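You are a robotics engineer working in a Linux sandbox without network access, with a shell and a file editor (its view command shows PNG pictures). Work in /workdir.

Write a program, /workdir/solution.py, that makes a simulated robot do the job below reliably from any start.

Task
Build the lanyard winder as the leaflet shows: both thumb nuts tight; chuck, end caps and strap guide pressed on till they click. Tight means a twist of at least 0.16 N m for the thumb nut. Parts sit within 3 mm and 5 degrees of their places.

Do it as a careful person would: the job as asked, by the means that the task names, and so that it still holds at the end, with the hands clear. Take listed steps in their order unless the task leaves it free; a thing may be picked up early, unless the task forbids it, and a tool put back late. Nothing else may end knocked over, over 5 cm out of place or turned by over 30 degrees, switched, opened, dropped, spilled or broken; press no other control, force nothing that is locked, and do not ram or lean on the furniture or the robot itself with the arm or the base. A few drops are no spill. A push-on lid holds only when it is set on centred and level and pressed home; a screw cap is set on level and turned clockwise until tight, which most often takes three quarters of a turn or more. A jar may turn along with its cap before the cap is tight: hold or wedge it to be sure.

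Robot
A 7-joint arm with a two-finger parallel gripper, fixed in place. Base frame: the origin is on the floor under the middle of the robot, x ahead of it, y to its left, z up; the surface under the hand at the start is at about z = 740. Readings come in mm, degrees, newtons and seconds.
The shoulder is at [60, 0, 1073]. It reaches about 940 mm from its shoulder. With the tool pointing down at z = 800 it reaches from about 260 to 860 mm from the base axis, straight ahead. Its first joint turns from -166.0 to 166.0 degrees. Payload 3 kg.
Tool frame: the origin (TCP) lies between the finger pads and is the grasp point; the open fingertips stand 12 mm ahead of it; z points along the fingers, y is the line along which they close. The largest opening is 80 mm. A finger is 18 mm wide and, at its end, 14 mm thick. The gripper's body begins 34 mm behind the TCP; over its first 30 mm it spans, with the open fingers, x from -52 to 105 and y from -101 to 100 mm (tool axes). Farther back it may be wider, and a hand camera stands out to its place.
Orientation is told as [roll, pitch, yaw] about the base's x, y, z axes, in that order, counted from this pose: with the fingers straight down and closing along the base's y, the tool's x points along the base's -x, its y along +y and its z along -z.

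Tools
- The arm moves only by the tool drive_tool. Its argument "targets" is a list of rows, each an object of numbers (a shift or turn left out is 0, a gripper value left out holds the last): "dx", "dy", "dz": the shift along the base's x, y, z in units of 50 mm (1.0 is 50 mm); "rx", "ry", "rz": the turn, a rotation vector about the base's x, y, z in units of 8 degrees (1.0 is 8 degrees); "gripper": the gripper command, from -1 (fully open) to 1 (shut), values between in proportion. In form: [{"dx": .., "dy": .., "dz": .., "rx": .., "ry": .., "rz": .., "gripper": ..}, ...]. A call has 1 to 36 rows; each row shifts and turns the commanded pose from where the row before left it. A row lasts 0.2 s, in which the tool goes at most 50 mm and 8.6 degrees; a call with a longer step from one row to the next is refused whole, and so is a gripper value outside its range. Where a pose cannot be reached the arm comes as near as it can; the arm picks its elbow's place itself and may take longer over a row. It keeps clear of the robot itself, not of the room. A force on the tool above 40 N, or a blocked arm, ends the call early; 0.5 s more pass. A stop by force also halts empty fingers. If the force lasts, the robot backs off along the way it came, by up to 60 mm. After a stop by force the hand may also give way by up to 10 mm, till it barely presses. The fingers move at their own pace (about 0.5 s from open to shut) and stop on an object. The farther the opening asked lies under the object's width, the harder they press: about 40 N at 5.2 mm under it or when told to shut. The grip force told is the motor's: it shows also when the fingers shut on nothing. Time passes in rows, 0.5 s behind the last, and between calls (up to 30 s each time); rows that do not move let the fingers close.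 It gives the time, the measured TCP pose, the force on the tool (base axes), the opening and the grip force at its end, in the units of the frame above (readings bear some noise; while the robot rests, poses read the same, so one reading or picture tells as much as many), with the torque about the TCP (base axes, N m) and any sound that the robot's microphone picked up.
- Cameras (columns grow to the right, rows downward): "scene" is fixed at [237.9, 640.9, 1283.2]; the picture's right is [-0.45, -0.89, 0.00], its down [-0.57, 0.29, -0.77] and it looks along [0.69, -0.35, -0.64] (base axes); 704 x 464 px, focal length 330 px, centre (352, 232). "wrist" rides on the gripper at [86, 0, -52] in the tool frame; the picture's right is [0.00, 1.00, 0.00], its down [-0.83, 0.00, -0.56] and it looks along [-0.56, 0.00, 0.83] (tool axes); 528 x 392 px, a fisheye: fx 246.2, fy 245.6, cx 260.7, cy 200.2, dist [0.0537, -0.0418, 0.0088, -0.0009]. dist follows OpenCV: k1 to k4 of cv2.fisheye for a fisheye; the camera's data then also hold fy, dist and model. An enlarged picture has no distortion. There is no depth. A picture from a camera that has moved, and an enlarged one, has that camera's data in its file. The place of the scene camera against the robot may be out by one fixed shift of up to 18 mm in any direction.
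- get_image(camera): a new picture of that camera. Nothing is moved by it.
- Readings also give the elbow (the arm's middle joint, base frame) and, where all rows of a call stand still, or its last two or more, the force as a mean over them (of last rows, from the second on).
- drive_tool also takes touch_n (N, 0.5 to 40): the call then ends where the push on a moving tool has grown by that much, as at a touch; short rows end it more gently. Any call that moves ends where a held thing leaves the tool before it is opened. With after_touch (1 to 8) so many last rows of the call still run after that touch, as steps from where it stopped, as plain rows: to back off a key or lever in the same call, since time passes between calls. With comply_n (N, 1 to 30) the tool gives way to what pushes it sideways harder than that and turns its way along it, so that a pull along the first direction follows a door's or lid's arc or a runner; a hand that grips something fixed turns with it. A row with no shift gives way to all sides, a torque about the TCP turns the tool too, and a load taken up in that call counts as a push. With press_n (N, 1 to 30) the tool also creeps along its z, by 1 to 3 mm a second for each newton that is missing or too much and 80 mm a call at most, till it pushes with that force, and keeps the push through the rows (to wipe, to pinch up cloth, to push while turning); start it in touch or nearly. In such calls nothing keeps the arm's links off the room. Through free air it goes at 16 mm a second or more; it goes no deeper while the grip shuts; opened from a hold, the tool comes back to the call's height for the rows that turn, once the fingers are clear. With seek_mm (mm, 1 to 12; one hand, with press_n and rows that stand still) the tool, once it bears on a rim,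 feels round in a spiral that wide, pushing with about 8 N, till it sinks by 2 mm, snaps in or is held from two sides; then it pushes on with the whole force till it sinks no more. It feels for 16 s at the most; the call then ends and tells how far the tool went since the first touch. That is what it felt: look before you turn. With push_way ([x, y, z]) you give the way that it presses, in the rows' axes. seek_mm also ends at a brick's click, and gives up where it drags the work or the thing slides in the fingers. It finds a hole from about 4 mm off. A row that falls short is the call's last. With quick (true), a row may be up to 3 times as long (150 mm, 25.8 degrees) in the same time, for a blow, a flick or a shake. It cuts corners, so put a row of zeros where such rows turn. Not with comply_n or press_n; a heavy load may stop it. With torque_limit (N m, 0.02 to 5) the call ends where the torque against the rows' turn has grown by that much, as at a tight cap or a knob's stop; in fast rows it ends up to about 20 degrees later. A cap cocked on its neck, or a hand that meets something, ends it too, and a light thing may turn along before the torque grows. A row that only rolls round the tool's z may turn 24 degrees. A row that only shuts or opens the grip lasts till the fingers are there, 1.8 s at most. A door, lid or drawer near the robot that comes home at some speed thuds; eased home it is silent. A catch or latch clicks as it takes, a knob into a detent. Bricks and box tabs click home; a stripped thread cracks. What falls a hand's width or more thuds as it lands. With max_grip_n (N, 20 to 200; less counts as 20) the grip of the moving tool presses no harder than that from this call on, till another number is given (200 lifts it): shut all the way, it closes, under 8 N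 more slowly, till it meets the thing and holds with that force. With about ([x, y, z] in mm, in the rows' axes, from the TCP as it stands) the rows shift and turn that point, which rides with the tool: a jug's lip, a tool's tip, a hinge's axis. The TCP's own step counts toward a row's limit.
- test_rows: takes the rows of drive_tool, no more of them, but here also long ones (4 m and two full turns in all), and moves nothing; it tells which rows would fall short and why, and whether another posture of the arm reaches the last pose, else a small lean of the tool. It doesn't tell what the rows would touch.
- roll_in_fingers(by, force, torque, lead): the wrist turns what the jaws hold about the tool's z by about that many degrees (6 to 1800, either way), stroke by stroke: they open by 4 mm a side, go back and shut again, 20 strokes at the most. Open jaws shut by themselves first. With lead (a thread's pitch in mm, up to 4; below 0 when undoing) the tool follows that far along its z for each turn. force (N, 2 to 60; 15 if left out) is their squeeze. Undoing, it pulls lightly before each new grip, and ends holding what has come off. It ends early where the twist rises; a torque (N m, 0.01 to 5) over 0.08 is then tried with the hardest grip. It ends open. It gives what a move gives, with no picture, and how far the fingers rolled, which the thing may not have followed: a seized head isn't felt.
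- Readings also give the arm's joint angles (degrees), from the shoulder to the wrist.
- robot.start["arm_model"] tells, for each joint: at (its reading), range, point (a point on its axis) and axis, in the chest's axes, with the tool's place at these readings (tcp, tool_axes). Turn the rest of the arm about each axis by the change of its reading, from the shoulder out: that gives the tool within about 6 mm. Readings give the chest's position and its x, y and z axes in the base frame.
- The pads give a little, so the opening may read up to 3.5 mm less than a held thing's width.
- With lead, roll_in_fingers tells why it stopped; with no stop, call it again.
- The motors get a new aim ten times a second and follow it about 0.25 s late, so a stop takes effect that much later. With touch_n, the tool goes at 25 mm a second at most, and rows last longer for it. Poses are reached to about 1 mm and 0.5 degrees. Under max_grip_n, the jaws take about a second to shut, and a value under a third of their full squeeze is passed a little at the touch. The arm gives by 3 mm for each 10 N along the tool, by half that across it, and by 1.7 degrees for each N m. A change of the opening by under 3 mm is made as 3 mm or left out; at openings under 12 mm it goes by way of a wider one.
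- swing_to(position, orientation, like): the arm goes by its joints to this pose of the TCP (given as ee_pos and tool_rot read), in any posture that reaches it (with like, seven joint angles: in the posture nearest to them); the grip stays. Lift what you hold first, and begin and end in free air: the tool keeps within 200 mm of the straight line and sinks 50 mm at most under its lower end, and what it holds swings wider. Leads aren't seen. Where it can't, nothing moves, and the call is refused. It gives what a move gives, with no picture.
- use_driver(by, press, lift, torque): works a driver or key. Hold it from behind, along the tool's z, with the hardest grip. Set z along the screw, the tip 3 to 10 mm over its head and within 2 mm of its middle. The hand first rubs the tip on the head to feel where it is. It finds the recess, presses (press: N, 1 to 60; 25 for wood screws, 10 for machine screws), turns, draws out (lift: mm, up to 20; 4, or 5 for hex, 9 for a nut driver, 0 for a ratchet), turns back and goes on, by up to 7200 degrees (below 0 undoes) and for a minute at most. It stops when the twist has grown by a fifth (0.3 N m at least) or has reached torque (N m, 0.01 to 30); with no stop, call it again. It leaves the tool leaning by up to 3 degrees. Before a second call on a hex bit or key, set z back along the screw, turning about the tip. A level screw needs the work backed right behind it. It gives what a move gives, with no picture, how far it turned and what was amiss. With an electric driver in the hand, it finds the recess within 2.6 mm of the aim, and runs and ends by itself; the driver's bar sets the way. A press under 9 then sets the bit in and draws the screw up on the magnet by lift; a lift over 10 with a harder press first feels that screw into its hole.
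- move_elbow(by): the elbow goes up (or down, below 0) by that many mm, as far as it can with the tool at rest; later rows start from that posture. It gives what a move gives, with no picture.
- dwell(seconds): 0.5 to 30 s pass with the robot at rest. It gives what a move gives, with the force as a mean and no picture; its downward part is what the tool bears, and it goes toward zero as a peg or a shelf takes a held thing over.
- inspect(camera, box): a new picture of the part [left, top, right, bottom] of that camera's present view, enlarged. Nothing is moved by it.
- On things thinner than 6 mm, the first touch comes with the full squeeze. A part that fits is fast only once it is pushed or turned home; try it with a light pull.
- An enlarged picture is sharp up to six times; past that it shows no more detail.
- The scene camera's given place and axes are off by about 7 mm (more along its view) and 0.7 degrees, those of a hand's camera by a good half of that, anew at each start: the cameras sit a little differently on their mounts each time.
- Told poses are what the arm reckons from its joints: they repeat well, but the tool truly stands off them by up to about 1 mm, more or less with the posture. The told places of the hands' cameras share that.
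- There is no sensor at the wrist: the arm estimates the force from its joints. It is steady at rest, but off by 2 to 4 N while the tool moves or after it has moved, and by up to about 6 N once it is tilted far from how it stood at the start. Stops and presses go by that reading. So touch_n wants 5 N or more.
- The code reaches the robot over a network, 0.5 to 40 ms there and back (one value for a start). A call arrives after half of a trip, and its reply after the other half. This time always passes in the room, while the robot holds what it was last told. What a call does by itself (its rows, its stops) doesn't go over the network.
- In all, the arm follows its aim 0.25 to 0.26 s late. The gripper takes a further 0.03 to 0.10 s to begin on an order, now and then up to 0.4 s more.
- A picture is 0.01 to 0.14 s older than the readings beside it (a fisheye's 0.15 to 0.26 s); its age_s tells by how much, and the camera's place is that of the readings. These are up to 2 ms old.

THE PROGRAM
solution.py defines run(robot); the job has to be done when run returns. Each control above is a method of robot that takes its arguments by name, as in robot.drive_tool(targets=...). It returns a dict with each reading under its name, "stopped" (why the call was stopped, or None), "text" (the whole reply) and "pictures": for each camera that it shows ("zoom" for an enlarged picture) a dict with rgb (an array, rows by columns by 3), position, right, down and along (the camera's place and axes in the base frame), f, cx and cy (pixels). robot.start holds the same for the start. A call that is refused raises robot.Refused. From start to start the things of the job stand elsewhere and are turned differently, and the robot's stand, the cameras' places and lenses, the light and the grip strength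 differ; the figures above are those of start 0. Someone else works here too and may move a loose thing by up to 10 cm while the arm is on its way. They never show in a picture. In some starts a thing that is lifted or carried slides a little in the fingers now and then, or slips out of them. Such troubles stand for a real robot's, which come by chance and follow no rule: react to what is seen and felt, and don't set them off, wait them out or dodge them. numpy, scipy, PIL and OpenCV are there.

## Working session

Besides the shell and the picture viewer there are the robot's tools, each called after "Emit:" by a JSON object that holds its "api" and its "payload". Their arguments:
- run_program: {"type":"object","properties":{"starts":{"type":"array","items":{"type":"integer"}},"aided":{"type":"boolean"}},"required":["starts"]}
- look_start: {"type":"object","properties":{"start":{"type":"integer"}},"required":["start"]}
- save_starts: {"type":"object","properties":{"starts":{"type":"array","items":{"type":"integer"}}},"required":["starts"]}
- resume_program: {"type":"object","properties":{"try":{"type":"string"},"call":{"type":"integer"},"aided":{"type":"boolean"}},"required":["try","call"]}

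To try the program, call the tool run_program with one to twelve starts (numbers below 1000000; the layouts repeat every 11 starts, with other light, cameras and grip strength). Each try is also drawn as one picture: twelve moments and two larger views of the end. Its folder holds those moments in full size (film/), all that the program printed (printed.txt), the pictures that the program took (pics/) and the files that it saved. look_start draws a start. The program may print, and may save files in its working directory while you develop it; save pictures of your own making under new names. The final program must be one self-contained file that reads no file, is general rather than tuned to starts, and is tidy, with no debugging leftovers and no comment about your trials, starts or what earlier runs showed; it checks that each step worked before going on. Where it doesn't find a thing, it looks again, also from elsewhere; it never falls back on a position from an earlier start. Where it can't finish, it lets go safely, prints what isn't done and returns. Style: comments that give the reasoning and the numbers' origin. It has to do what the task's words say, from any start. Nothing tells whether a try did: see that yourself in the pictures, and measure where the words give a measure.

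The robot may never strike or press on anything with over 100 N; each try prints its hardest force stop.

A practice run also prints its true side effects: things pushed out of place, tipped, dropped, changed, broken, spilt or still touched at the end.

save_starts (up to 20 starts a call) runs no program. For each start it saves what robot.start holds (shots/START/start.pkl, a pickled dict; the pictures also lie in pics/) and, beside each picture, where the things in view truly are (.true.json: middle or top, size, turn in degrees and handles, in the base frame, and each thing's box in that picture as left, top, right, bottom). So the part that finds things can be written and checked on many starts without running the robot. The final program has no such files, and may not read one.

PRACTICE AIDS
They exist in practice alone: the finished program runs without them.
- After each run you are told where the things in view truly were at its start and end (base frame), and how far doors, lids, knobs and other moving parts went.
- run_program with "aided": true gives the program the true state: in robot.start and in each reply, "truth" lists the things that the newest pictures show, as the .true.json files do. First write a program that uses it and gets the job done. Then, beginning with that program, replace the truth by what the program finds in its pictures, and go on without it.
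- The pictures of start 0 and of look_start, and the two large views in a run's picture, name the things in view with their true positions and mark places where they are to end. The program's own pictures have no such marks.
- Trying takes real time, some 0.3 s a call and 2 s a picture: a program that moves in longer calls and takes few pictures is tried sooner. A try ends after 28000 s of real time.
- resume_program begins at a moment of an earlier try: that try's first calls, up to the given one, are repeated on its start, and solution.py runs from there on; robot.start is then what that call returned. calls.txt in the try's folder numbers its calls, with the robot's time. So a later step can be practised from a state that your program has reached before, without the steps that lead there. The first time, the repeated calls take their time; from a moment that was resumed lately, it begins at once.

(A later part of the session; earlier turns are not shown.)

```bash
cd /workdir && cat src/30_vision.py src/40_scene.py
```

```text
# ---------------------------------------------------------------- fitting shapes to pictures

# Where the readings put the hand's camera in the tool frame (columns: right, down, along).
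TOLD_MOUNT = np.array([[0, -0.8271, -0.5621, 86.7], [1, 0, 0, 0], [0, -0.5621, 0.8271, -53.0], [0, 0, 0, 1]])


class View:
    """One picture of the hand's camera, with the tool's pose at that moment."""

    def __init__(self, picture, mount, opening):
        axes = np.array([picture['right'], picture['down'], picture['along']], float).T
        told = shift(*picture['position'])
        told[:3, :3] = Rotation.from_matrix(axes).as_matrix()
        self.tool = told @ inverse(TOLD_MOUNT)
        self.camera = self.tool @ mount
        self.opening = opening
        self.rgb = picture['rgb']
        self.focal = np.array([picture['f'], picture.get('fy', picture['f'])])
        self.centre = np.array([picture['cx'], picture['cy']])
        self.fisheye = picture.get('dist') if picture.get('model') == 'fisheye' else None
        # The square root evens out the grain between light and dark areas.
        self.tone = cv2.GaussianBlur(np.sqrt(self.rgb.astype(np.float32) + 8) * 16, (0, 0), 0.8)
        self.fields = {}

    def pixels(self, local):
        """Where points given in the camera's frame appear."""
        if self.fisheye is None:
            return local[..., :2] / np.maximum(local[..., 2:], 1e-6) * self.focal + self.centre
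        off = np.maximum(np.linalg.norm(local[..., :2], axis=-1, keepdims=True), 1e-9)
        angle = np.arctan2(off, local[..., 2:])
        bent = angle * (1 + sum(k * angle ** (2 * i + 2) for i, k in enumerate(self.fisheye)))
        return local[..., :2] / off * bent * self.focal + self.centre

    def project(self, points):
        return self.pixels(apply(inverse(self.camera), points))

    def inside(self, pixels, border=4):
        return np.all((pixels > border) & (pixels < np.array(self.rgb.shape[1::-1]) - border), axis=-1)

    def edge_field(self, blur):
        """Each pixel's edge direction as a doubled angle; its length nears 1 on any clear edge."""
        if blur not in self.fields:
            gx, gy = (cv2.Sobel(self.tone, cv2.CV_32F, *d, scale=0.125) for d in ((1, 0), (0, 1)))
            xx, yy, xy = (gx * gx).sum(2), (gy * gy).sum(2), (gx * gy).sum(2)
            field = np.dstack([xx - yy, 2 * xy]) / (xx + yy + 6.0)[..., None]
            self.fields[blur] = cv2.GaussianBlur(field, (0, 0), blur) if blur else field
        return self.fields[blur]

    def find_edges(self, pixels, normals, reach):
        """For each pixel the nearest clear edge along its normal, and how far to trust it."""
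        steps = np.arange(-reach - 1, reach + 1.01, 0.5)
        track = pixels[:, None] + normals[:, None] * steps[None, :, None] - 0.5
        tones = np.stack([map_coordinates(self.tone[..., c], [track[..., 1], track[..., 0]], order=1, mode='nearest')
                          for c in range(3)], -1)
        slope = np.linalg.norm(tones[:, 2:] - tones[:, :-2], axis=2)
        mid, steps = slope[:, 1:-1], steps[2:-2]
        merit = np.minimum(mid, 12) * (mid >= slope[:, 2:]) * (mid >= slope[:, :-2]) * np.exp(-(steps / reach) ** 2)
        best, row = merit.argmax(1), np.arange(len(pixels))
        before, peak, after = (slope[row, best + k] for k in range(3))
        offset = steps[best] + np.clip(0.25 * (before - after) / np.minimum(before - 2 * peak + after, -1e-6), -1, 1)
        return pixels + normals * offset[:, None], np.minimum(peak / 8, 1) * (peak > 2.5) * (merit[row, best] > 0)


def finger_solids(opening):
    """The two fingers in the tool frame: pad and tip, then the part that widens toward the body."""
    return [Solid([(low, 9.5), (high, 9.5)], (0, side * (opening / 2 + inner + thick / 2)), longer=thick / 2 - 9.5)
            for side in (-1, 1) for low, high, inner, thick in ((-7, 12.2, 0, 15), (-20, -7, 8, 16), (-40, -20, 10, 18))]


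class Outline:
    """The edges of a shape that a view shows, given the shape's pose and what may hide it."""

    def __init__(self, view, solids, pose, others=(), spacing=5.0):
        self.view = view
        eye = apply(inverse(pose), view.camera[:3, 3])
        millimetres = np.linalg.norm(eye - solids[0].at) / view.focal[0]
        parts = [solid.edges(eye, spacing * millimetres) for solid in solids]
        points, ways = (np.vstack([part[k] for part in parts]) for k in (0, 1))
        keep = view.inside(view.project(apply(pose, points)))
        points, ways = points[keep], ways[keep]
        sight = eye - points
        length = np.linalg.norm(sight, axis=1, keepdims=True)
        reach = np.minimum(np.r_[np.geomspace(0.3, 12, 16), np.arange(15, 330, 4)], length)
        rays = points[:, None] + (sight / length)[:, None] * reach[..., None]
        seen = np.ones(len(points), bool)
        for group, place in [(solids, pose), (finger_solids(view.opening), view.tool), *others]:
            local = apply(inverse(place) @ pose, rays)
            for solid in group:
                seen[seen] = ~solid.contains(local[seen]).any(1)
        self.points, self.ways = points[seen], ways[seen]

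    def trace(self, to_camera):
        """Pixels and normals of the edges under one pose in the camera's frame, or under many."""
        spin, place = np.swapaxes(to_camera[..., :3, :3], -1, -2), to_camera[..., None, :3, 3]
        pixels = self.view.pixels(self.points @ spin + place)
        along = self.view.pixels((self.points + 0.1 * self.ways) @ spin + place) - pixels
        along /= np.linalg.norm(along, axis=-1, keepdims=True) + 1e-12
        return pixels, np.stack([-along[..., 1], along[..., 0]], -1)

    def agreement(self, poses, blur=0.0):
        """How well the picture's edges run along the shape's: about 0 by chance, 1 at best."""
        field, scores = self.view.edge_field(blur), []
        if not len(self.points):
            return np.zeros(len(poses))
        for first in range(0, len(poses), 500):
            pixels, normals = self.trace(inverse(self.view.camera) @ np.array(poses[first:first + 500]))
            u = np.clip(pixels[..., 0].astype(int), 0, field.shape[1] - 1)
            v = np.clip(pixels[..., 1].astype(int), 0, field.shape[0] - 1)
            nx, ny, found = normals[..., 0], normals[..., 1], field[v, u]
            scores.append(((found[..., 0] * (nx * nx - ny * ny) + found[..., 1] * 2 * nx * ny)
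                           * self.view.inside(pixels, 1)).mean(1))
        return np.concatenate(scores)


def fit_edges(outlines_at, to_camera, spread, reaches):
    """Robust least squares of edge distances over some unknowns that start at 0.

    `outlines_at(x)` gives the outlines and `to_camera(x)` their poses in their cameras' frames;
    `spread` is how far each unknown is expected to be from 0, `reaches` the search widths in pixels.
    """
    spread = np.array(spread, float)
    x = np.zeros(len(spread))
    for round_, reach in enumerate(reaches):
        if round_ % 3 == 0:
            outlines = outlines_at(x)
        found = []
        for outline, pose in zip(outlines, to_camera(x)):
            pixels, normals = outline.trace(pose)
            found.append((normals, *outline.view.find_edges(pixels, normals, reach)))

        def misses(values):
            return np.concatenate([((o.trace(pose)[0] - edge) * normals).sum(1)
                                   for o, pose, (normals, edge, _) in zip(outlines, to_camera(values), found)])

        miss, trust = misses(x), np.concatenate([f[2] for f in found])
        slopes = np.array([(misses(x + 0.01 * unit) - miss) / 0.01 for unit in np.eye(len(x))]).T
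        step = np.zeros(len(x))
        for _ in range(6):
            # Neighbouring edge points err together, so each counts as 2 pixels uncertain.
            weight = trust / 4 / (1 + ((miss + slopes @ step) / (reach / 4)) ** 2)
            step = -np.linalg.solve(slopes.T @ (slopes * weight[:, None]) + np.diag(spread ** -2),
                                    slopes.T @ (weight * miss) + x / spread ** 2)
        x = x + step
    return x


def nudged(pose, x, pivot=(0, 0, 0), axes=np.eye(4)):
    """A pose shifted by x[:3] and turned by x[3:] about its point `pivot`, both along `axes`."""
    frame = moved_to(axes, apply(pose, pivot))
    return frame @ shift(*x[:3]) @ turn(*x[3:]) @ inverse(frame) @ pose


def fit_pose(views, solids, pose, spread, others=(), pivot=(0, 0, 0), axes=np.eye(4), reaches=(8, 6, 4, 3, 2.5)):
    """The pose near `pose` at which the shape's edges lie on the pictures', and their agreement."""
    def at(x):
        return nudged(pose, x, pivot, axes)

    def outlines_at(x):
        return [Outline(view, solids, at(x), others) for view in views]

    best = fit_edges(outlines_at, lambda x: [inverse(view.camera) @ at(x) for view in views],
                     np.maximum(spread, 1e-4), reaches)
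    return at(best), float(np.mean([o.agreement([at(best)])[0] for o in outlines_at(best)]))


def search_pose(view, solids, pose, ranges, others=(), pivot=(0, 0, 0), axes=np.eye(4), blur=2.0):
    """The best pose on a grid, and its score; `ranges` gives (half width, step) for each unknown to search."""
    grids = [np.arange(-round(r[0] / r[1]), round(r[0] / r[1]) + 1) * r[1] if r else [0.0] for r in ranges]
    turned = np.array([nudged(pose, (0, 0, 0, *spin), pivot, axes) for spin in itertools.product(*grids[3:])])
    steps = np.array(list(itertools.product(*grids[:3]))) @ axes[:3, :3].T
    poses = np.repeat(turned, len(steps), 0)
    poses[:, :3, 3] += np.tile(steps, (len(turned), 1))
    scores = Outline(view, solids, pose, others, spacing=9.0).agreement(poses, blur)
    return poses[scores.argmax()], scores.max()

# ---------------------------------------------------------------- the arm's body

# Link lengths read off robot.start['arm_model']: shoulder to elbow, elbow to wrist, the wrist's offset
# from the tool's axis and that point's height over the TCP. The forearm's axis passes 12.1 degrees
# outside the elbow.
UPPER_ARM, FOREARM, WRIST_OFFSET, TOOL_LENGTH, FOREARM_SKEW = 326.6, 392.8, 88.0, 207.0, math.radians(12.1)

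# The hand as boxes (x, y and z ranges in the tool frame), from the sizes given and from pictures of it: its
# body in three steps, the flange and the plug beside it, the block on its back, the camera and its bracket.
HAND = np.array([[(-21, 21), (-101, 101), (-60, -34)], [(-27, 27), (-103, 103), (-80, -60)],
                 [(-33, 33), (-104, 104), (-104, -80)], [(-46, 46), (-46, 46), (-160, -98)],
                 [(-24, 24), (40, 116), (-140, -70)], [(-52, -20), (-19, 19), (-78, -44)],
                 [(72, 110), (-18, 18), (-88, -48)], [(30, 92), (-8, 8), (-118, -70)]], float)


def unit(vectors):
    return vectors / np.maximum(np.linalg.norm(vectors, axis=-1, keepdims=True), 1e-9)


def dot(a, b):
    return (a * b).sum(-1)


class Posture:
    """How the arm stands, with its elbow up, for each of some tool poses."""

    def __init__(self, poses, shoulder):
        across, closing, way, tcp = (poses[:, :3, k] for k in range(4))
        up = np.array([0, 0, 1.0])
        knuckle = tcp - TOOL_LENGTH * way
        offset = unit(knuckle - shoulder - way * dot(knuckle - shoulder, way)[:, None])
        # The wrist's offset lies in one plane with the forearm, which in turn depends on the wrist.
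        for _ in range(14):
            wrist = knuckle - WRIST_OFFSET * offset
            span = np.linalg.norm(wrist - shoulder, axis=1)
            out = unit((wrist - shoulder) * [1, 1, 0])
            cosine = (FOREARM ** 2 + span ** 2 - UPPER_ARM ** 2) / (2 * FOREARM * span)
            slope = np.arcsin((shoulder[2] - wrist[:, 2]) / span) + np.arccos(np.clip(cosine, -1, 1))
            forearm = out * np.cos(slope + FOREARM_SKEW)[:, None] - up * np.sin(slope + FOREARM_SKEW)[:, None]
            offset = unit(offset + 0.7 * (forearm - way * dot(forearm, way)[:, None]))
        self.elbow = wrist - FOREARM * (out * np.cos(slope)[:, None] - up * np.sin(slope)[:, None])
        left, hinge = np.cross(up, out), np.cross(way, offset)
        self.last_joint = wrap(np.degrees(np.arctan2(dot(offset, closing), -dot(offset, across))) + 45) - 45
        bend = np.degrees(np.arctan2(dot(forearm, offset), dot(forearm, way)))
        roll = np.degrees(np.arccos(np.clip(dot(-hinge, left), -1, 1)))
        # With the wrist nearly straight, or rolled past its side, the arm's control flips the forearm over.
        self.easy = ((span < UPPER_ARM + FOREARM - 4) & (span > 260) & (bend > 14) & (bend < 160)
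                     & (roll < 95) & (abs(self.last_joint + 45) < 154))
        self.strain = (abs(self.last_joint + 20) / 40 + roll / 30 + np.maximum(45 - bend, 0) / 5
                       + np.maximum(span - 680, 0) / 7)
        # Balls round the wrist, the forearm (which bulges to the left) and the elbow.
        balls = [(knuckle + 35 * way, 56), (knuckle - 35 * way, 58), (wrist, 66), (wrist - 70 * hinge, 66),
                 (self.elbow + 60 * left, 85), (self.elbow - 60 * left, 85)]
        balls += [(wrist - 60 * hinge - 90 * forearm, 62), (wrist - 40 * hinge - 180 * forearm, 70),
                  (wrist - 270 * forearm, 75)]
        self.centres = np.stack([ball[0] for ball in balls], 1)
        self.radii = np.array([ball[1] for ball in balls], float)


def box_corners(boxes):
    return np.array([list(itertools.product(*box)) for box in boxes])


HAND_CORNERS = box_corners(HAND)


def hand_boxes(opening, narrowest=None):
    """The two pads, the rest of the fingers and the hand, for all openings from `narrowest` on."""
    inner, outer = (opening if narrowest is None else narrowest) / 2, opening / 2
    fingers = [[(-9, 9), sorted((side * (inner + back), side * (outer + thick))), heights]
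               for heights, back, thick in (((-7, 12.2), 0, 14.5), ((-16, -7), 6, 21), ((-34, -16), 10, 28))
               for side in (-1, 1)]
    return np.concatenate([fingers, HAND])


# ---------------------------------------------------------------- what stands where


class Part:
    def __init__(self, kind, pose, score=0.0):
        self.kind, self.score = kind, score
        self.put(pose)

    def put(self, pose):
        self.pose, self.middle, self.upright = pose, apply(pose, self.kind.middle), tilt_of(pose) < 20
        heights = apply(pose, self.kind.hull)[:, 2]
        self.bottom, self.top = heights.min(), heights.max()


class Scene:
    """What has been seen so far: the plate, the leaflet, the table's two ends and the parts."""

    def __init__(self, shoulder):
        self.shoulder = shoulder
        self.plate = self.leaflet = self.tint = None
        self.ends, self.mounted, self.loose = [], [], []
        self.winder = list(PLATE)  # The plate and the parts on it, as one shape.

    @property
    def table(self):
        return self.plate[2, 3]

    def within_ends(self, points):
        """How far points are from the nearer end of the table."""
        return np.min([(end[:3, 3] - points) @ end[:3, 0] for end in self.ends], 0)

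    def off_plate(self, points):
        return (abs(apply(inverse(self.plate), points)[..., :2]) - PLATE_HALF).max(-1)

    def surface_under(self, point):
        return np.array([point[0], point[1], self.table + PLATE_TOP * (self.off_plate(point) < 0)])

    def obstacles(self, without=None):
        """Points to keep clear of, and their thickness, leaving out the part or post that is aimed at."""
        clouds = [apply(self.plate, PLATE_CLOUD)]
        clouds += [apply(part.pose, part.kind.cloud) for part in self.mounted + self.loose if part is not without]
        points = np.vstack(clouds)
        if isinstance(without, tuple):
            points = points[np.linalg.norm(apply(inverse(self.plate), points)[:, :2] - without, axis=1) > 16]
        elif without is not None and without.kind is CRANK:
            points = np.vstack([points, apply(without.pose, HANDLE.cloud())])
        # The leaflet's points are 10 mm apart and 3 mm behind its face, and count as 5.5 mm thick.
        return (np.vstack([points, apply(self.leaflet, LEAFLET_CLOUD)]),
                np.r_[np.zeros(len(points)), np.full(len(LEAFLET_CLOUD), 5.5)])

    def clearance(self, poses, boxes, without=None, enough=25.0):
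        """For each tool pose the least gap that hand and arm leave, up to `enough`; -99 if it is awkward."""
        poses = np.asarray(poses)
        posture = Posture(poses, self.shoulder)
        points, thickness = self.obstacles(without)
        middles, halves = boxes.mean(2), np.ptp(boxes, axis=2) / 2
        corners = box_corners(boxes)
        low, high = boxes[..., 0].min(0) - enough - 10, boxes[..., 1].max(0) + enough + 10
        gaps = np.full(len(poses), -99.0)
        for i in np.flatnonzero(posture.easy):
            hand, balls = apply(poses[i], corners), posture.centres[i]
            # A wall may stand at either end of the table, and its foot is found to about 10 mm.
            # The pads' height over the table is set with each grasp, so they are left out here.
            gap = min(enough, hand[2:, :, 2].min() - self.table, self.within_ends(hand).min() - 10,
                      (np.minimum(balls[:, 2] - self.table, self.within_ends(balls) - 10) - posture.radii).min())
            if gap > 0:
                local = apply(inverse(poses[i]), points)
                near = np.all((local > low) & (local < high), 1)
                if near.any():
                    beyond = np.maximum(abs(local[near, None] - middles) - halves, 0)
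                    gap = min(gap, (np.sqrt(dot(beyond, beyond).min(1)) - thickness[near]).min())
                high_up = points[:, 2] > (balls[:, 2] - posture.radii).min() - enough
                if high_up.any():
                    gap = min(gap, (cdist(points[high_up], balls) - posture.radii - thickness[high_up, None]).min())
            gaps[i] = gap
        return gaps
```

```bash
cd /workdir && cat src/50_finding.py; cat dev/h.py
```

```text
# ---------------------------------------------------------------- finding things


def from_above(view, image, frame, xs, ys, z):
    """An image as it would look from straight above if all it shows lay at height z in `frame`."""
    x, y = np.meshgrid(xs, ys)
    pixels = view.project(apply(frame, np.dstack([x, y, np.full_like(x, z)]))).astype(np.float32) - 0.5
    return cv2.remap(image, pixels[..., 0], pixels[..., 1], cv2.INTER_LINEAR), view.inside(pixels)


def find_plate(view, table):
    """The plate's rough pose, as the green oblong of its size, and the share of it that is green."""
    xs, ys = np.arange(-200.0, 1100, 4), np.arange(-1000.0, 1000, 4)
    rgb, seen = from_above(view, view.rgb, np.eye(4), xs, ys, table + PLATE_TOP)
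    rgb = rgb.astype(np.float32) + 8
    green = np.log(rgb[..., 1] / rgb[..., 0])
    # Its green-to-red ratio is some 0.4 over the table's in the shade, and half that under a sheen.
    green = np.clip((green - np.median(green[seen & (rgb.sum(2) > 150)]) - 0.08) / 0.14, 0, 1)
    green *= seen & (rgb[..., 1] > 0.9 * rgb[..., 2])
    grid = np.dstack(np.meshgrid(np.arange(-224.0, 225, 4), np.arange(-224.0, 225, 4)))
    best = (-1.0,)
    for yaw in range(0, 180, 2):
        outside = (abs(grid @ turn(z=yaw)[:2, :2]) - PLATE_HALF).max(-1)
        body, border = outside < 0, (outside >= 0) & (outside < 25)
        match = cv2.filter2D(np.float32(green), -1, np.float32(body / body.sum() - border / border.sum()),
                             borderType=cv2.BORDER_CONSTANT)
        row, column = np.unravel_index(match.argmax(), match.shape)
        best = max(best, (match[row, column], xs[column], ys[row], yaw))
    return shift(best[1], best[2], table) @ turn(z=best[3]), best[0]


def fit_plate(view, solids, rough):
    """The plate's pose, with its ends the right way round, from a picture of all of it; and its agreement."""
    trials = [search_pose(view, solids, rough @ turn(z=yaw), [(24, 3), (24, 3), None, None, None, (6, 1)]) for yaw in (0, 180)]
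    return max((fit_pose([view], solids, trial[0], (10, 10, 6, 0, 0, 2)) for trial in trials), key=lambda fit: fit[1])


def calibrate(views, plate):
    """The camera's true mount and the plate's pose, from views of the plate from several sides."""
    def mount_at(x):
        return TOLD_MOUNT @ shift(*x[:3]) @ turn(*x[3:6])

    def outlines_at(x):
        for view in views:
            view.camera = view.tool @ mount_at(x)
        return [Outline(view, PLATE, nudged(plate, x[6:])) for view in views]

    # The camera is said to be off by some 4 mm, more along its view, and half a degree.
    x = fit_edges(outlines_at, lambda x: [inverse(view.tool @ mount_at(x)) @ nudged(plate, x[6:]) for view in views],
                  (4, 4, 7, 0.5, 0.5, 0.5, 5, 5, 3, 0.03, 0.03, 1), (14, 12, 9, 6, 4, 3, 2.5, 2.5))
    plate = nudged(plate, x[6:])
    return mount_at(x), plate, np.mean([outline.agreement([plate])[0] for outline in outlines_at(x)])


def silhouette(view, clouds):
    """The pixels that these clouds of points span, each cloud taken as convex."""
    mask = np.zeros(view.rgb.shape[:2], np.uint8)
    for cloud in clouds:
        local = apply(inverse(view.camera), cloud)
        local = local[local[:, 2] > 8]
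        if len(local) > 2:
            cv2.fillConvexPoly(mask, cv2.convexHull(view.pixels(local).astype(np.int32)), 1)
    return mask > 0


def grown(mask, pixels):
    return cv2.dilate(mask.astype(np.uint8), np.ones((2 * pixels + 1,) * 2)) > 0


class Sighting:
    """The colours in an enlarged picture, and the loose parts that they point to."""

    def __init__(self, view, scene, held=None):
        self.view, self.scene, self.colours = view, scene, {}
        self.held = [(held.kind.solids, view.tool @ held.pose)] if held else []
        columns, rows = np.meshgrid(*(np.arange(n) + 0.5 for n in view.rgb.shape[1::-1]))
        rays = np.dstack([(np.dstack([columns, rows]) - view.centre) / view.focal, np.ones_like(rows)])
        rays = rays @ view.camera[:3, :3].T
        self.ground = view.camera[:3, 3] + rays * ((scene.table - view.camera[2, 3])
                                                   / np.minimum(rays[..., 2], -1e-3))[..., None]
        shapes = [(finger_solids(view.opening), view.tool), (PLATE[1:], scene.plate), *self.held]
        shapes += [(part.kind.solids, part.pose) for part in scene.mounted]
        hidden = silhouette(view, [apply(pose, solid.hull()) for solids, pose in shapes for solid in solids]
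                            + [apply(scene.leaflet, LEAFLET_CLOUD)])
        # The table is some 800 mm deep, with the plate in its middle.
        self.open = (~grown(hidden, 2) & (scene.within_ends(self.ground) > 5)
                     & (abs(apply(inverse(scene.plate), self.ground)[..., 1]) < 400))
        self.bare = self.open & (scene.off_plate(self.ground) > 16)
        # Ratios of red and blue to green, taken against the table's, withstand shadows and colour casts.
        logs = np.log(cv2.GaussianBlur(view.rgb.astype(np.float32), (0, 0), 1.2) + 8)
        self.light, self.tints = logs.mean(2), logs[..., ::2] - logs[..., 1:2]
        if scene.tint is None or self.bare.mean() > 0.4:
            scene.tint = np.median(self.tints[self.bare], 0)
        self.tints = self.tints - scene.tint

    def coloured(self, kind):
        """The pixels whose colour lies near the stretch from this kind's palest to its deepest."""
        if kind not in self.colours:
            off, span = self.tints - kind.tint[0], np.subtract(kind.tint[1], kind.tint[0])
            # The plate's green is like the strap guide's palest.
            share = np.clip(off @ span / (span @ span), 0.3 * ~self.bare * (kind is GUIDE), 1)
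            self.colours[kind] = np.linalg.norm(off - share[..., None] * span, axis=2) < kind.tint[2]
        return self.colours[kind]

    def covered(self, kind, pose):
        return silhouette(self.view, [apply(pose, hull) for hull in kind.hulls])

    def colour_match(self, kind, pose):
        """How much better the kind's colour fills a part's outline than the ring round it; less if too light or dark."""
        shape = self.covered(kind, pose)
        filled = shape & self.open & self.coloured(kind)
        if filled.sum() < 12 or (shape & self.open).sum() < 0.35 * shape.sum():
            return 0.0
        width = max(2, round(0.15 * math.sqrt(shape.sum())))
        ring = grown(shape, 3 * width) & ~grown(shape, width) & self.open
        table = self.light[ring & self.bare] if (ring & self.bare).sum() > 50 else self.light[self.bare]
        light = np.percentile(self.light[filled], 80) - np.median(table) if table.size else np.mean(kind.light)
        match = filled.sum() / (shape & self.open).sum() - (ring & self.coloured(kind)).sum() / (ring.sum() + 1)
        return match * max(0.0, 1 - abs(light - np.clip(light, *kind.light)) / 0.3)

    def shows(self, part):
        """Whether the part, if it is still there, must be seen."""
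        inside = self.view.inside(self.view.project(apply(part.pose, part.kind.hull)), 6).all()
        return inside and self.open[self.covered(part.kind, part.pose)].mean() > 0.9

    def candidates(self, kind, taken):
        """The middles of the patches that have this kind's colour and about its size."""
        seen = self.ground[self.open]
        xs, ys = (np.arange(seen[:, k].min() - 20, seen[:, k].max() + 20, 1.5) for k in (0, 1))
        patches, _ = from_above(self.view, np.float32(self.coloured(kind) & self.open & ~taken), np.eye(4), xs, ys,
                                self.scene.table + min(kind.height / 2, 12))
        size = 2 * round(kind.radius / 1.5) + 1
        fill = cv2.GaussianBlur(cv2.blur(patches, (size, size)), (0, 0), 2)
        fill -= cv2.blur(patches, (3 * size, 3 * size))
        peaks = np.argwhere((fill == cv2.dilate(fill, np.ones((size, size)))) & (fill > 0.16))
        peaks = sorted(peaks, key=lambda peak: -fill[tuple(peak)])[:8]
        return [np.array([xs[column], ys[row], 0.0]) for row, column in peaks]

    def identify(self, kind, point):
        """The likeliest way in which a part of this kind rests near a point, by edges and colour; or None."""
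        best = None
        for pose, edges, handicap in attitudes(self.view, self.scene, kind, point, 6 + 0.2 * kind.radius, self.held):
            colour = self.colour_match(kind, pose)
            score = edges + 0.5 * colour - handicap
            if edges > 0.35 and colour > 0.05 and score > (best.score if best else 0.75):
                best = Part(kind, pose, score)
            if best and best.score > 1.15:
                break
        return best

    def parts(self):
        """All loose parts in the picture; the larger kinds claim their pixels first."""
        found, taken = [], np.zeros_like(self.open)
        for kind in KINDS if self.open.any() else []:
            points = self.candidates(kind, taken)
            # A glint can rob brass of its colour, so the places where parts were last seen are tried too.
            points += [part.middle for part in self.scene.loose if part.kind is kind and self.shows(part)
                       and all(math.dist(part.middle[:2], point[:2]) > 6 for point in points)]
            for point in points:
                part = self.identify(kind, point)
                if part is None:
                    continue
                rivals = [other for other in found if np.linalg.norm(other.middle - part.middle) < 15]
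                if all(other.score < part.score for other in rivals):
                    found = [other for other in found if other not in rivals] + [part]
                    if part.score > 1.1 or kind is CRANK:
                        taken |= grown(self.covered(kind, part.pose), 2)
        return found


def spin_gear(view, kind, pose, others):
    """A gear's pose turned about its axis till the crank's handle, and then the teeth, fit the picture."""
    others = [(kind.solids[:1], pose), *others]
    if kind is CRANK:
        pose = max((search_pose(view, [HANDLE], pose @ turn(z=yaw), [None] * 5 + [(15, 1)], others, axes=pose, blur=1)
                    for yaw in range(0, 360, 30)), key=lambda trial: trial[1])[0]
    pitch = 360 / kind.teeth.count
    return search_pose(view, [kind.teeth], pose, [None] * 5 + [(pitch / 2, pitch / 40)], others, axes=pose, blur=1)[0]


def locate(view, kind, poses, slack, swing, others):
    """A resting part's pose within `slack` mm and `swing` degrees of one of some poses, and its agreement."""
    solids = kind.solids[:1] if kind.teeth else kind.solids
    pixel = np.linalg.norm(view.camera[:3, 3] - poses[0][:3, 3]) / view.focal[0]
    step = max(2 * pixel, slack / 7)
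    turns = (swing, min(np.degrees(step / kind.radius), swing / 3)) if swing else None
    trials = [search_pose(view, solids, pose, [(slack, step), (slack, step), None, None, None, turns],
                          others, kind.middle, blur=round(0.6 * step / pixel)) for pose in poses]
    pose = max(trials, key=lambda trial: trial[1])[0]
    pose, edges = fit_pose([view], solids, pose, (3, 3, 0.4, 0, 0, 5 * bool(swing)), others, kind.middle,
                           reaches=np.geomspace(max(1.5 * step / pixel, 4), 2.5, 5))
    return (spin_gear(view, kind, pose, others) if kind.teeth else pose), edges



def attitudes(view, scene, kind, point, slack, others=()):
    """For a part standing, lying and on its head near a point: its best pose, the agreement and a handicap."""
    place = scene.surface_under(point)
    others = [*others] + [(scene.winder, scene.plate)] * bool(scene.off_plate(point) < 120)
    for tilt in kind.tilts:
        if tilt == kind.lying:
            period = 360 / (1 + kind.either_way)
        else:
            period = 0 if kind.teeth else kind.period
        poses = [kind.resting(place, yaw, tilt) for yaw in np.arange(0, period or 1, 30)]
        # An unusual attitude has to fit clearly better; a gear on its head shows few edges to be judged by.
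        usual = kind.lying if kind in (CHUCK, GUIDE) else 0
        handicap = (0.08 + 0.15 * (tilt == 180 and bool(kind.teeth))) * (tilt != usual)
        yield *locate(view, kind, poses, slack, 15 * bool(period), others), handicap


def winder_in(view, scene, post, others):
    """The plate's pose as one picture near a post shows it, and its agreement.

    Measuring a part against this pose cancels the arm's and the camera's errors there.
    """
    guess = search_pose(view, scene.winder, scene.plate, [(3.5, 0.5), (3.5, 0.5), None, None, None, None], others, blur=3)[0]
    return fit_pose([view], scene.winder, guess, (1.5, 1.5, 0.7, 0, 0, 0.15), others, (*post, 40), reaches=(8, 6, 4, 3, 2.5))


def seen_on_post(view, scene, step):
    """The pose of the step's part somewhere on its post, its height over its seat, and its agreement."""
    kind = step.kind
    plate = winder_in(view, scene, step.post, [(kind.solids, scene.plate @ shift(*step.post, step.foot))])[0]
    seat, others = plate @ shift(*step.post, step.foot), [(scene.winder, plate)]
    shapes = kind.solids[:1] if kind.teeth else kind.solids
    turns = (kind.period / 2, 3) if kind in (CHUCK, GUIDE) else None
    pose = search_pose(view, shapes, shift(z=step.rise / 2) @ seat, [None, None, (step.rise / 2 + 1, 0.5), None, None, turns],
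                       others, blur=3)[0]
    pose, agreement = fit_pose([view], shapes, pose, (0.3, 0.3, 1, 0, 0, 3 * bool(turns)), others)
    pose = spin_gear(view, kind, pose, others) if kind.teeth else pose
    return pose, pose[2, 3] - seat[2, 3], agreement


# ================================================================ DEV HARNESS
import pickle, base64, time, os, re, traceback
np.set_printoptions(precision=2, suppress=True, linewidth=170)
LOG = open('log.txt', 'w')
def log(*a):
    print(*a, file=LOG, flush=True)
SKIP = ('clock', 'ee_pos', 'tool_rot', 'wrist_force', 'ft_torque', 'gripper_width', 'gripper_force', 'joint angles', 'elbow', 'chest', 'truth')
class Spy:
    def __init__(self, robot, n=0):
        self.robot, self.start, self.Refused, self.n = robot, robot.start, robot.Refused, n
        self.truth = None
    def __getattr__(self, name):
        f = getattr(self.robot, name)
        def call(**k):
            t = time.time()
            try: r = f(**k)
            except Exception as e:
                log('  REFUSED', name, e); raise
            self.n += 1
            if r.get('truth'): self.truth = r['truth']
            opts = {a: (len(b) if a == 'targets' else np.round(b, 2).tolist() if not isinstance(b, str) else b) for a, b in k.items()}
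            extra = ' | '.join(l for l in r.get('text', '').split('\n') if l.strip() and not l.strip().startswith(SKIP + ('joints allow', 'mean force')) and '.png' not in l)
            if name in ('inspect', 'get_image'):
                log('  #%d %s' % (self.n, name))
                for p in r['pictures'].values(): self.picture = p
            else:
                log(re.sub(r"[,'\[\]]|targets: ", '', '  #%d %s %s t%.0f P%s R%s F%s T%s w%s/%.0f' % (self.n, name.replace('drive_tool', 'd'), str(opts).replace("'targets': ", ''), r['clock'], r['ee_pos'], r['tool_rot'], r['wrist_force'], r['ft_torque'], r['gripper_width'], r['gripper_force'])), 'STOP' if r['stopped'] else '', extra[:400], '@j', np.round(r['joint angles']).astype(int).tolist())
            return r
        return call
def overlay(view, items, name):
    im = view.rgb[..., ::-1].copy()
    im = np.clip(im * (150 / max(np.percentile(im, 70), 40)), 0, 255).astype(np.uint8)
    for k, (solids, pose) in enumerate(items):
        o = Outline(view, solids, pose, [it for it in items if it[1] is not pose], spacing=4)
        for u, v in view.project(apply(pose, o.points)):
            if 0 <= int(v) < im.shape[0] and 0 <= int(u) < im.shape[1]: im[int(v), int(u)] = [(255, 0, 255), (0, 255, 255), (255, 255, 0)][min(k, 2)]
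    cv2.imwrite('o%03d_%s.png' % (SPY.n, name), im[::-1, ::-1])
def plain(job):
    sc = job.scene
    P = lambda p: (KINDS.index(p.kind), p.pose, p.score)
    return dict(n=SPY.n, shoulder=sc.shoulder, plate=sc.plate, leaflet=sc.leaflet, tint=sc.tint, ends=sc.ends, mounted=[P(p) for p in sc.mounted],
                loose=[P(p) for p in sc.loose], held=job.held and P(job.held), width=job.width, mount=job.arm.mount, lens=LENS,
                extra={})
def keep(job, name):
    st = plain(job)
    try: pickle.dump(st, open('s_%s.pkl' % name, 'wb'))
    except Exception: st['extra'] = {}; pickle.dump(st, open('s_%s.pkl' % name, 'wb'))
    log('== state', name, 'call', SPY.n)
def keep_view(job, name):
    st = plain(job); st['picture'] = SPY.picture; st['opening'] = job.arm.opening; st['extra'] = {}
    pickle.dump(st, open('v%03d_%s.pkl' % (SPY.n, name), 'wb'))
def spied(cls, name, before=None, after=None):
    f = getattr(cls, name)
    def g(self, *a, **k):
        if before: before(self, *a, **k)
        r = f(self, *a, **k)
        if after: after(self, r, *a, **k)
        return r
    setattr(cls, name, g)
def rel(pose): return 'uvz %s tilt %.1f yaw %.1f' % ((inverse(JOB.scene.plate) @ pose)[:3, 3], tilt_of(pose), heading((inverse(JOB.scene.plate) @ pose)[:, 0]))
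VIEW = [None]
def _enl(self, r, *a, **k):
    VIEW[0] = r
    if KEEP_VIEWS: keep_view(JOB, 'z')
KEEP_VIEWS = True
spied(Arm, 'enlarge', after=_enl)
spied(Job, 'take_in', after=lambda self, r, *a: log('take_in', [(p.kind.name, p.middle.round().tolist(), round(tilt_of(p.pose)), round(p.score, 2)) for p in r]))
spied(Job, 'pick', before=lambda self, part, g: log('pick', part.kind.name, part.middle, 'lean %.0f' % (180 - tilt_of(g.tool)), 'cost %.0f' % g.cost, 'drop' if g.drop is not None else ''),
      after=lambda self, r, part, g: (overlay(VIEW[0], [(part.kind.solids + [part.kind.teeth] * bool(part.kind.teeth), part.pose)], 'pick'), log('picked', r, part.middle)))
_see = Job.see_held
def see_held(self, view, *a):
    before = self.held.pose
    r = _see(self, view, *a)
    log('see_held', r, 'shift', difference(before, self.held.pose)[0], 'turn', difference(before, self.held.pose)[1])
    return r
Job.see_held = see_held
def begin(robot, state=None):
    global SPY, JOB, LENS
    if state is None:
        SPY = Spy(robot); LENS = dict(robot.start['pictures']['wrist']); LENS['rgb'] = np.zeros_like(LENS['rgb'][..., :1])
        JOB = Job(SPY)
        return JOB
    st = pickle.load(open(state, 'rb'))
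    SPY = Spy(robot, st['n']); LENS = st['lens']
    SPY.start = dict(robot.start); SPY.start['pictures'] = {'wrist': LENS}
    SPY.start['chest position'] = st['shoulder']; SPY.start['arm_model'] = {'point': [[0, 0, 0]]}
    JOB = job = Job(SPY); sc = job.scene
    P = lambda p: Part(KINDS[p[0]], p[1], p[2])
    sc.plate, sc.leaflet, sc.tint, sc.ends = st['plate'], st['leaflet'], st['tint'], st['ends']
    sc.mounted, sc.loose = [P(p) for p in st['mounted']], [P(p) for p in st['loose']]
    sc.winder += [s.placed(*t.post, t.foot) for t in STEPS[:len(sc.mounted)] for s in t.kind.solids]
    job.held, job.width, job.arm.mount = st['held'] and P(st['held']), st['width'], st['mount']
    job.__dict__.update(st['extra'])
    return job

_note = Arm.note
def note(self, reply, aim=None):
    r = _note(self, reply, aim)
    if aim is not None and not reply['stopped']:
        d = np.r_[difference(aim, self.pose)]
        if self.aim is self.pose: log('    aim reset', d)
        RESID.append(d)
    return r
RESID = []
Arm.note = note
def _lu(self, seat, step):
    tool = seat @ inverse(self.held.pose)
    log('lined up', step.name, rel(seat), 'home z %.1f' % tool[2, 3])
    plate = seat @ inverse(shift(*step.post, step.foot) @ turn(z=heading((inverse(self.scene.plate) @ seat)[:, 0])))
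    overlay(VIEW[0], [(step.kind.shapes, VIEW[0].tool @ self.held.pose), (PLATE, plate)], 'line')
    keep(self, 'lined%d' % STEPS.index(step))
spied(Job, 'line_up', after=_lu)
_wi = winder_in
def winder_in(view, scene, post, others):
    r = _wi(view, scene, post, others)
    log('winder_in %.2f' % r[1], apply(inverse(scene.plate) @ r[0], (*post, 40)) - (*post, 40))
    return r
_so = seen_on_post
def seen_on_post(view, scene, step):
    r = _so(view, scene, step)
    log('see_mounted', rel(r[0]), 'above %.2f' % r[1], 'agree %.2f' % r[2]); overlay(VIEW[0], [(step.kind.shapes, r[0])], 'seat')
    return r
_cal = calibrate
def calibrate(views, plate):
    r = _cal(views, plate)
    log('calibrate %d views %.2f' % (len(views), r[2]), np.r_[(inverse(TOLD_MOUNT) @ r[0])[:3, 3], rotation_vector(inverse(TOLD_MOUNT) @ r[0])])
    return r
_fpl = find_plate
def find_plate(view, table):
    r = _fpl(view, table); log('find_plate %.2f' % r[1], r[0][:2, 3]); return r
LASTFIT = [0]
_fp = fit_pose
def fit_pose(*a, **k):
    r = _fp(*a, **k); LASTFIT[0] = r[1]
    return r
spied(Job, 'fit', before=lambda self, step: log('=====', step.name, 'real %.0f cpu %.0f' % (time.time() - T0, time.process_time())))
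spied(Job, 'fetch', after=lambda self, r, step: keep(self, 'held%d' % STEPS.index(step)))
spied(Job, 'fit', after=lambda self, r, step: keep(self, 'done%d' % STEPS.index(step)))
spied(Job, 'survey', after=lambda self, r: (keep(self, 'survey'), log('survey', self.scene.plate[:3, 3], [apply(inverse(self.scene.plate), e[:3, 3]) for e in self.scene.ends], len(self.scene.loose))))
T0 = time.time()
_print = print
def print(*a, **k):
    _print(*a, **k)
    if 'file' not in k:
        _print('PRINT', *a, file=LOG, flush=True)
        if VIEW[0] is not None and ':' in str(a[0]): overlay(VIEW[0], [], 'trouble')
_Job = Job
def full(robot):
    global Job
    job = begin(robot)
    Job = lambda robot: job
    try: _run(SPY)
    except Exception: print(traceback.format_exc())
    print('real %.0f cpu %.0f' % (time.time() - T0, time.process_time()))
_run = run
run = full
def snap(name, point=None, radius=60):
    arm = JOB.arm; arm.rest()
    v = arm.enlarge(arm.pose[:3, 3] if point is None else point, radius)
    overlay(v, [(p.kind.solids, p.pose) for p in JOB.scene.mounted[::-1]], name)
    return v
```

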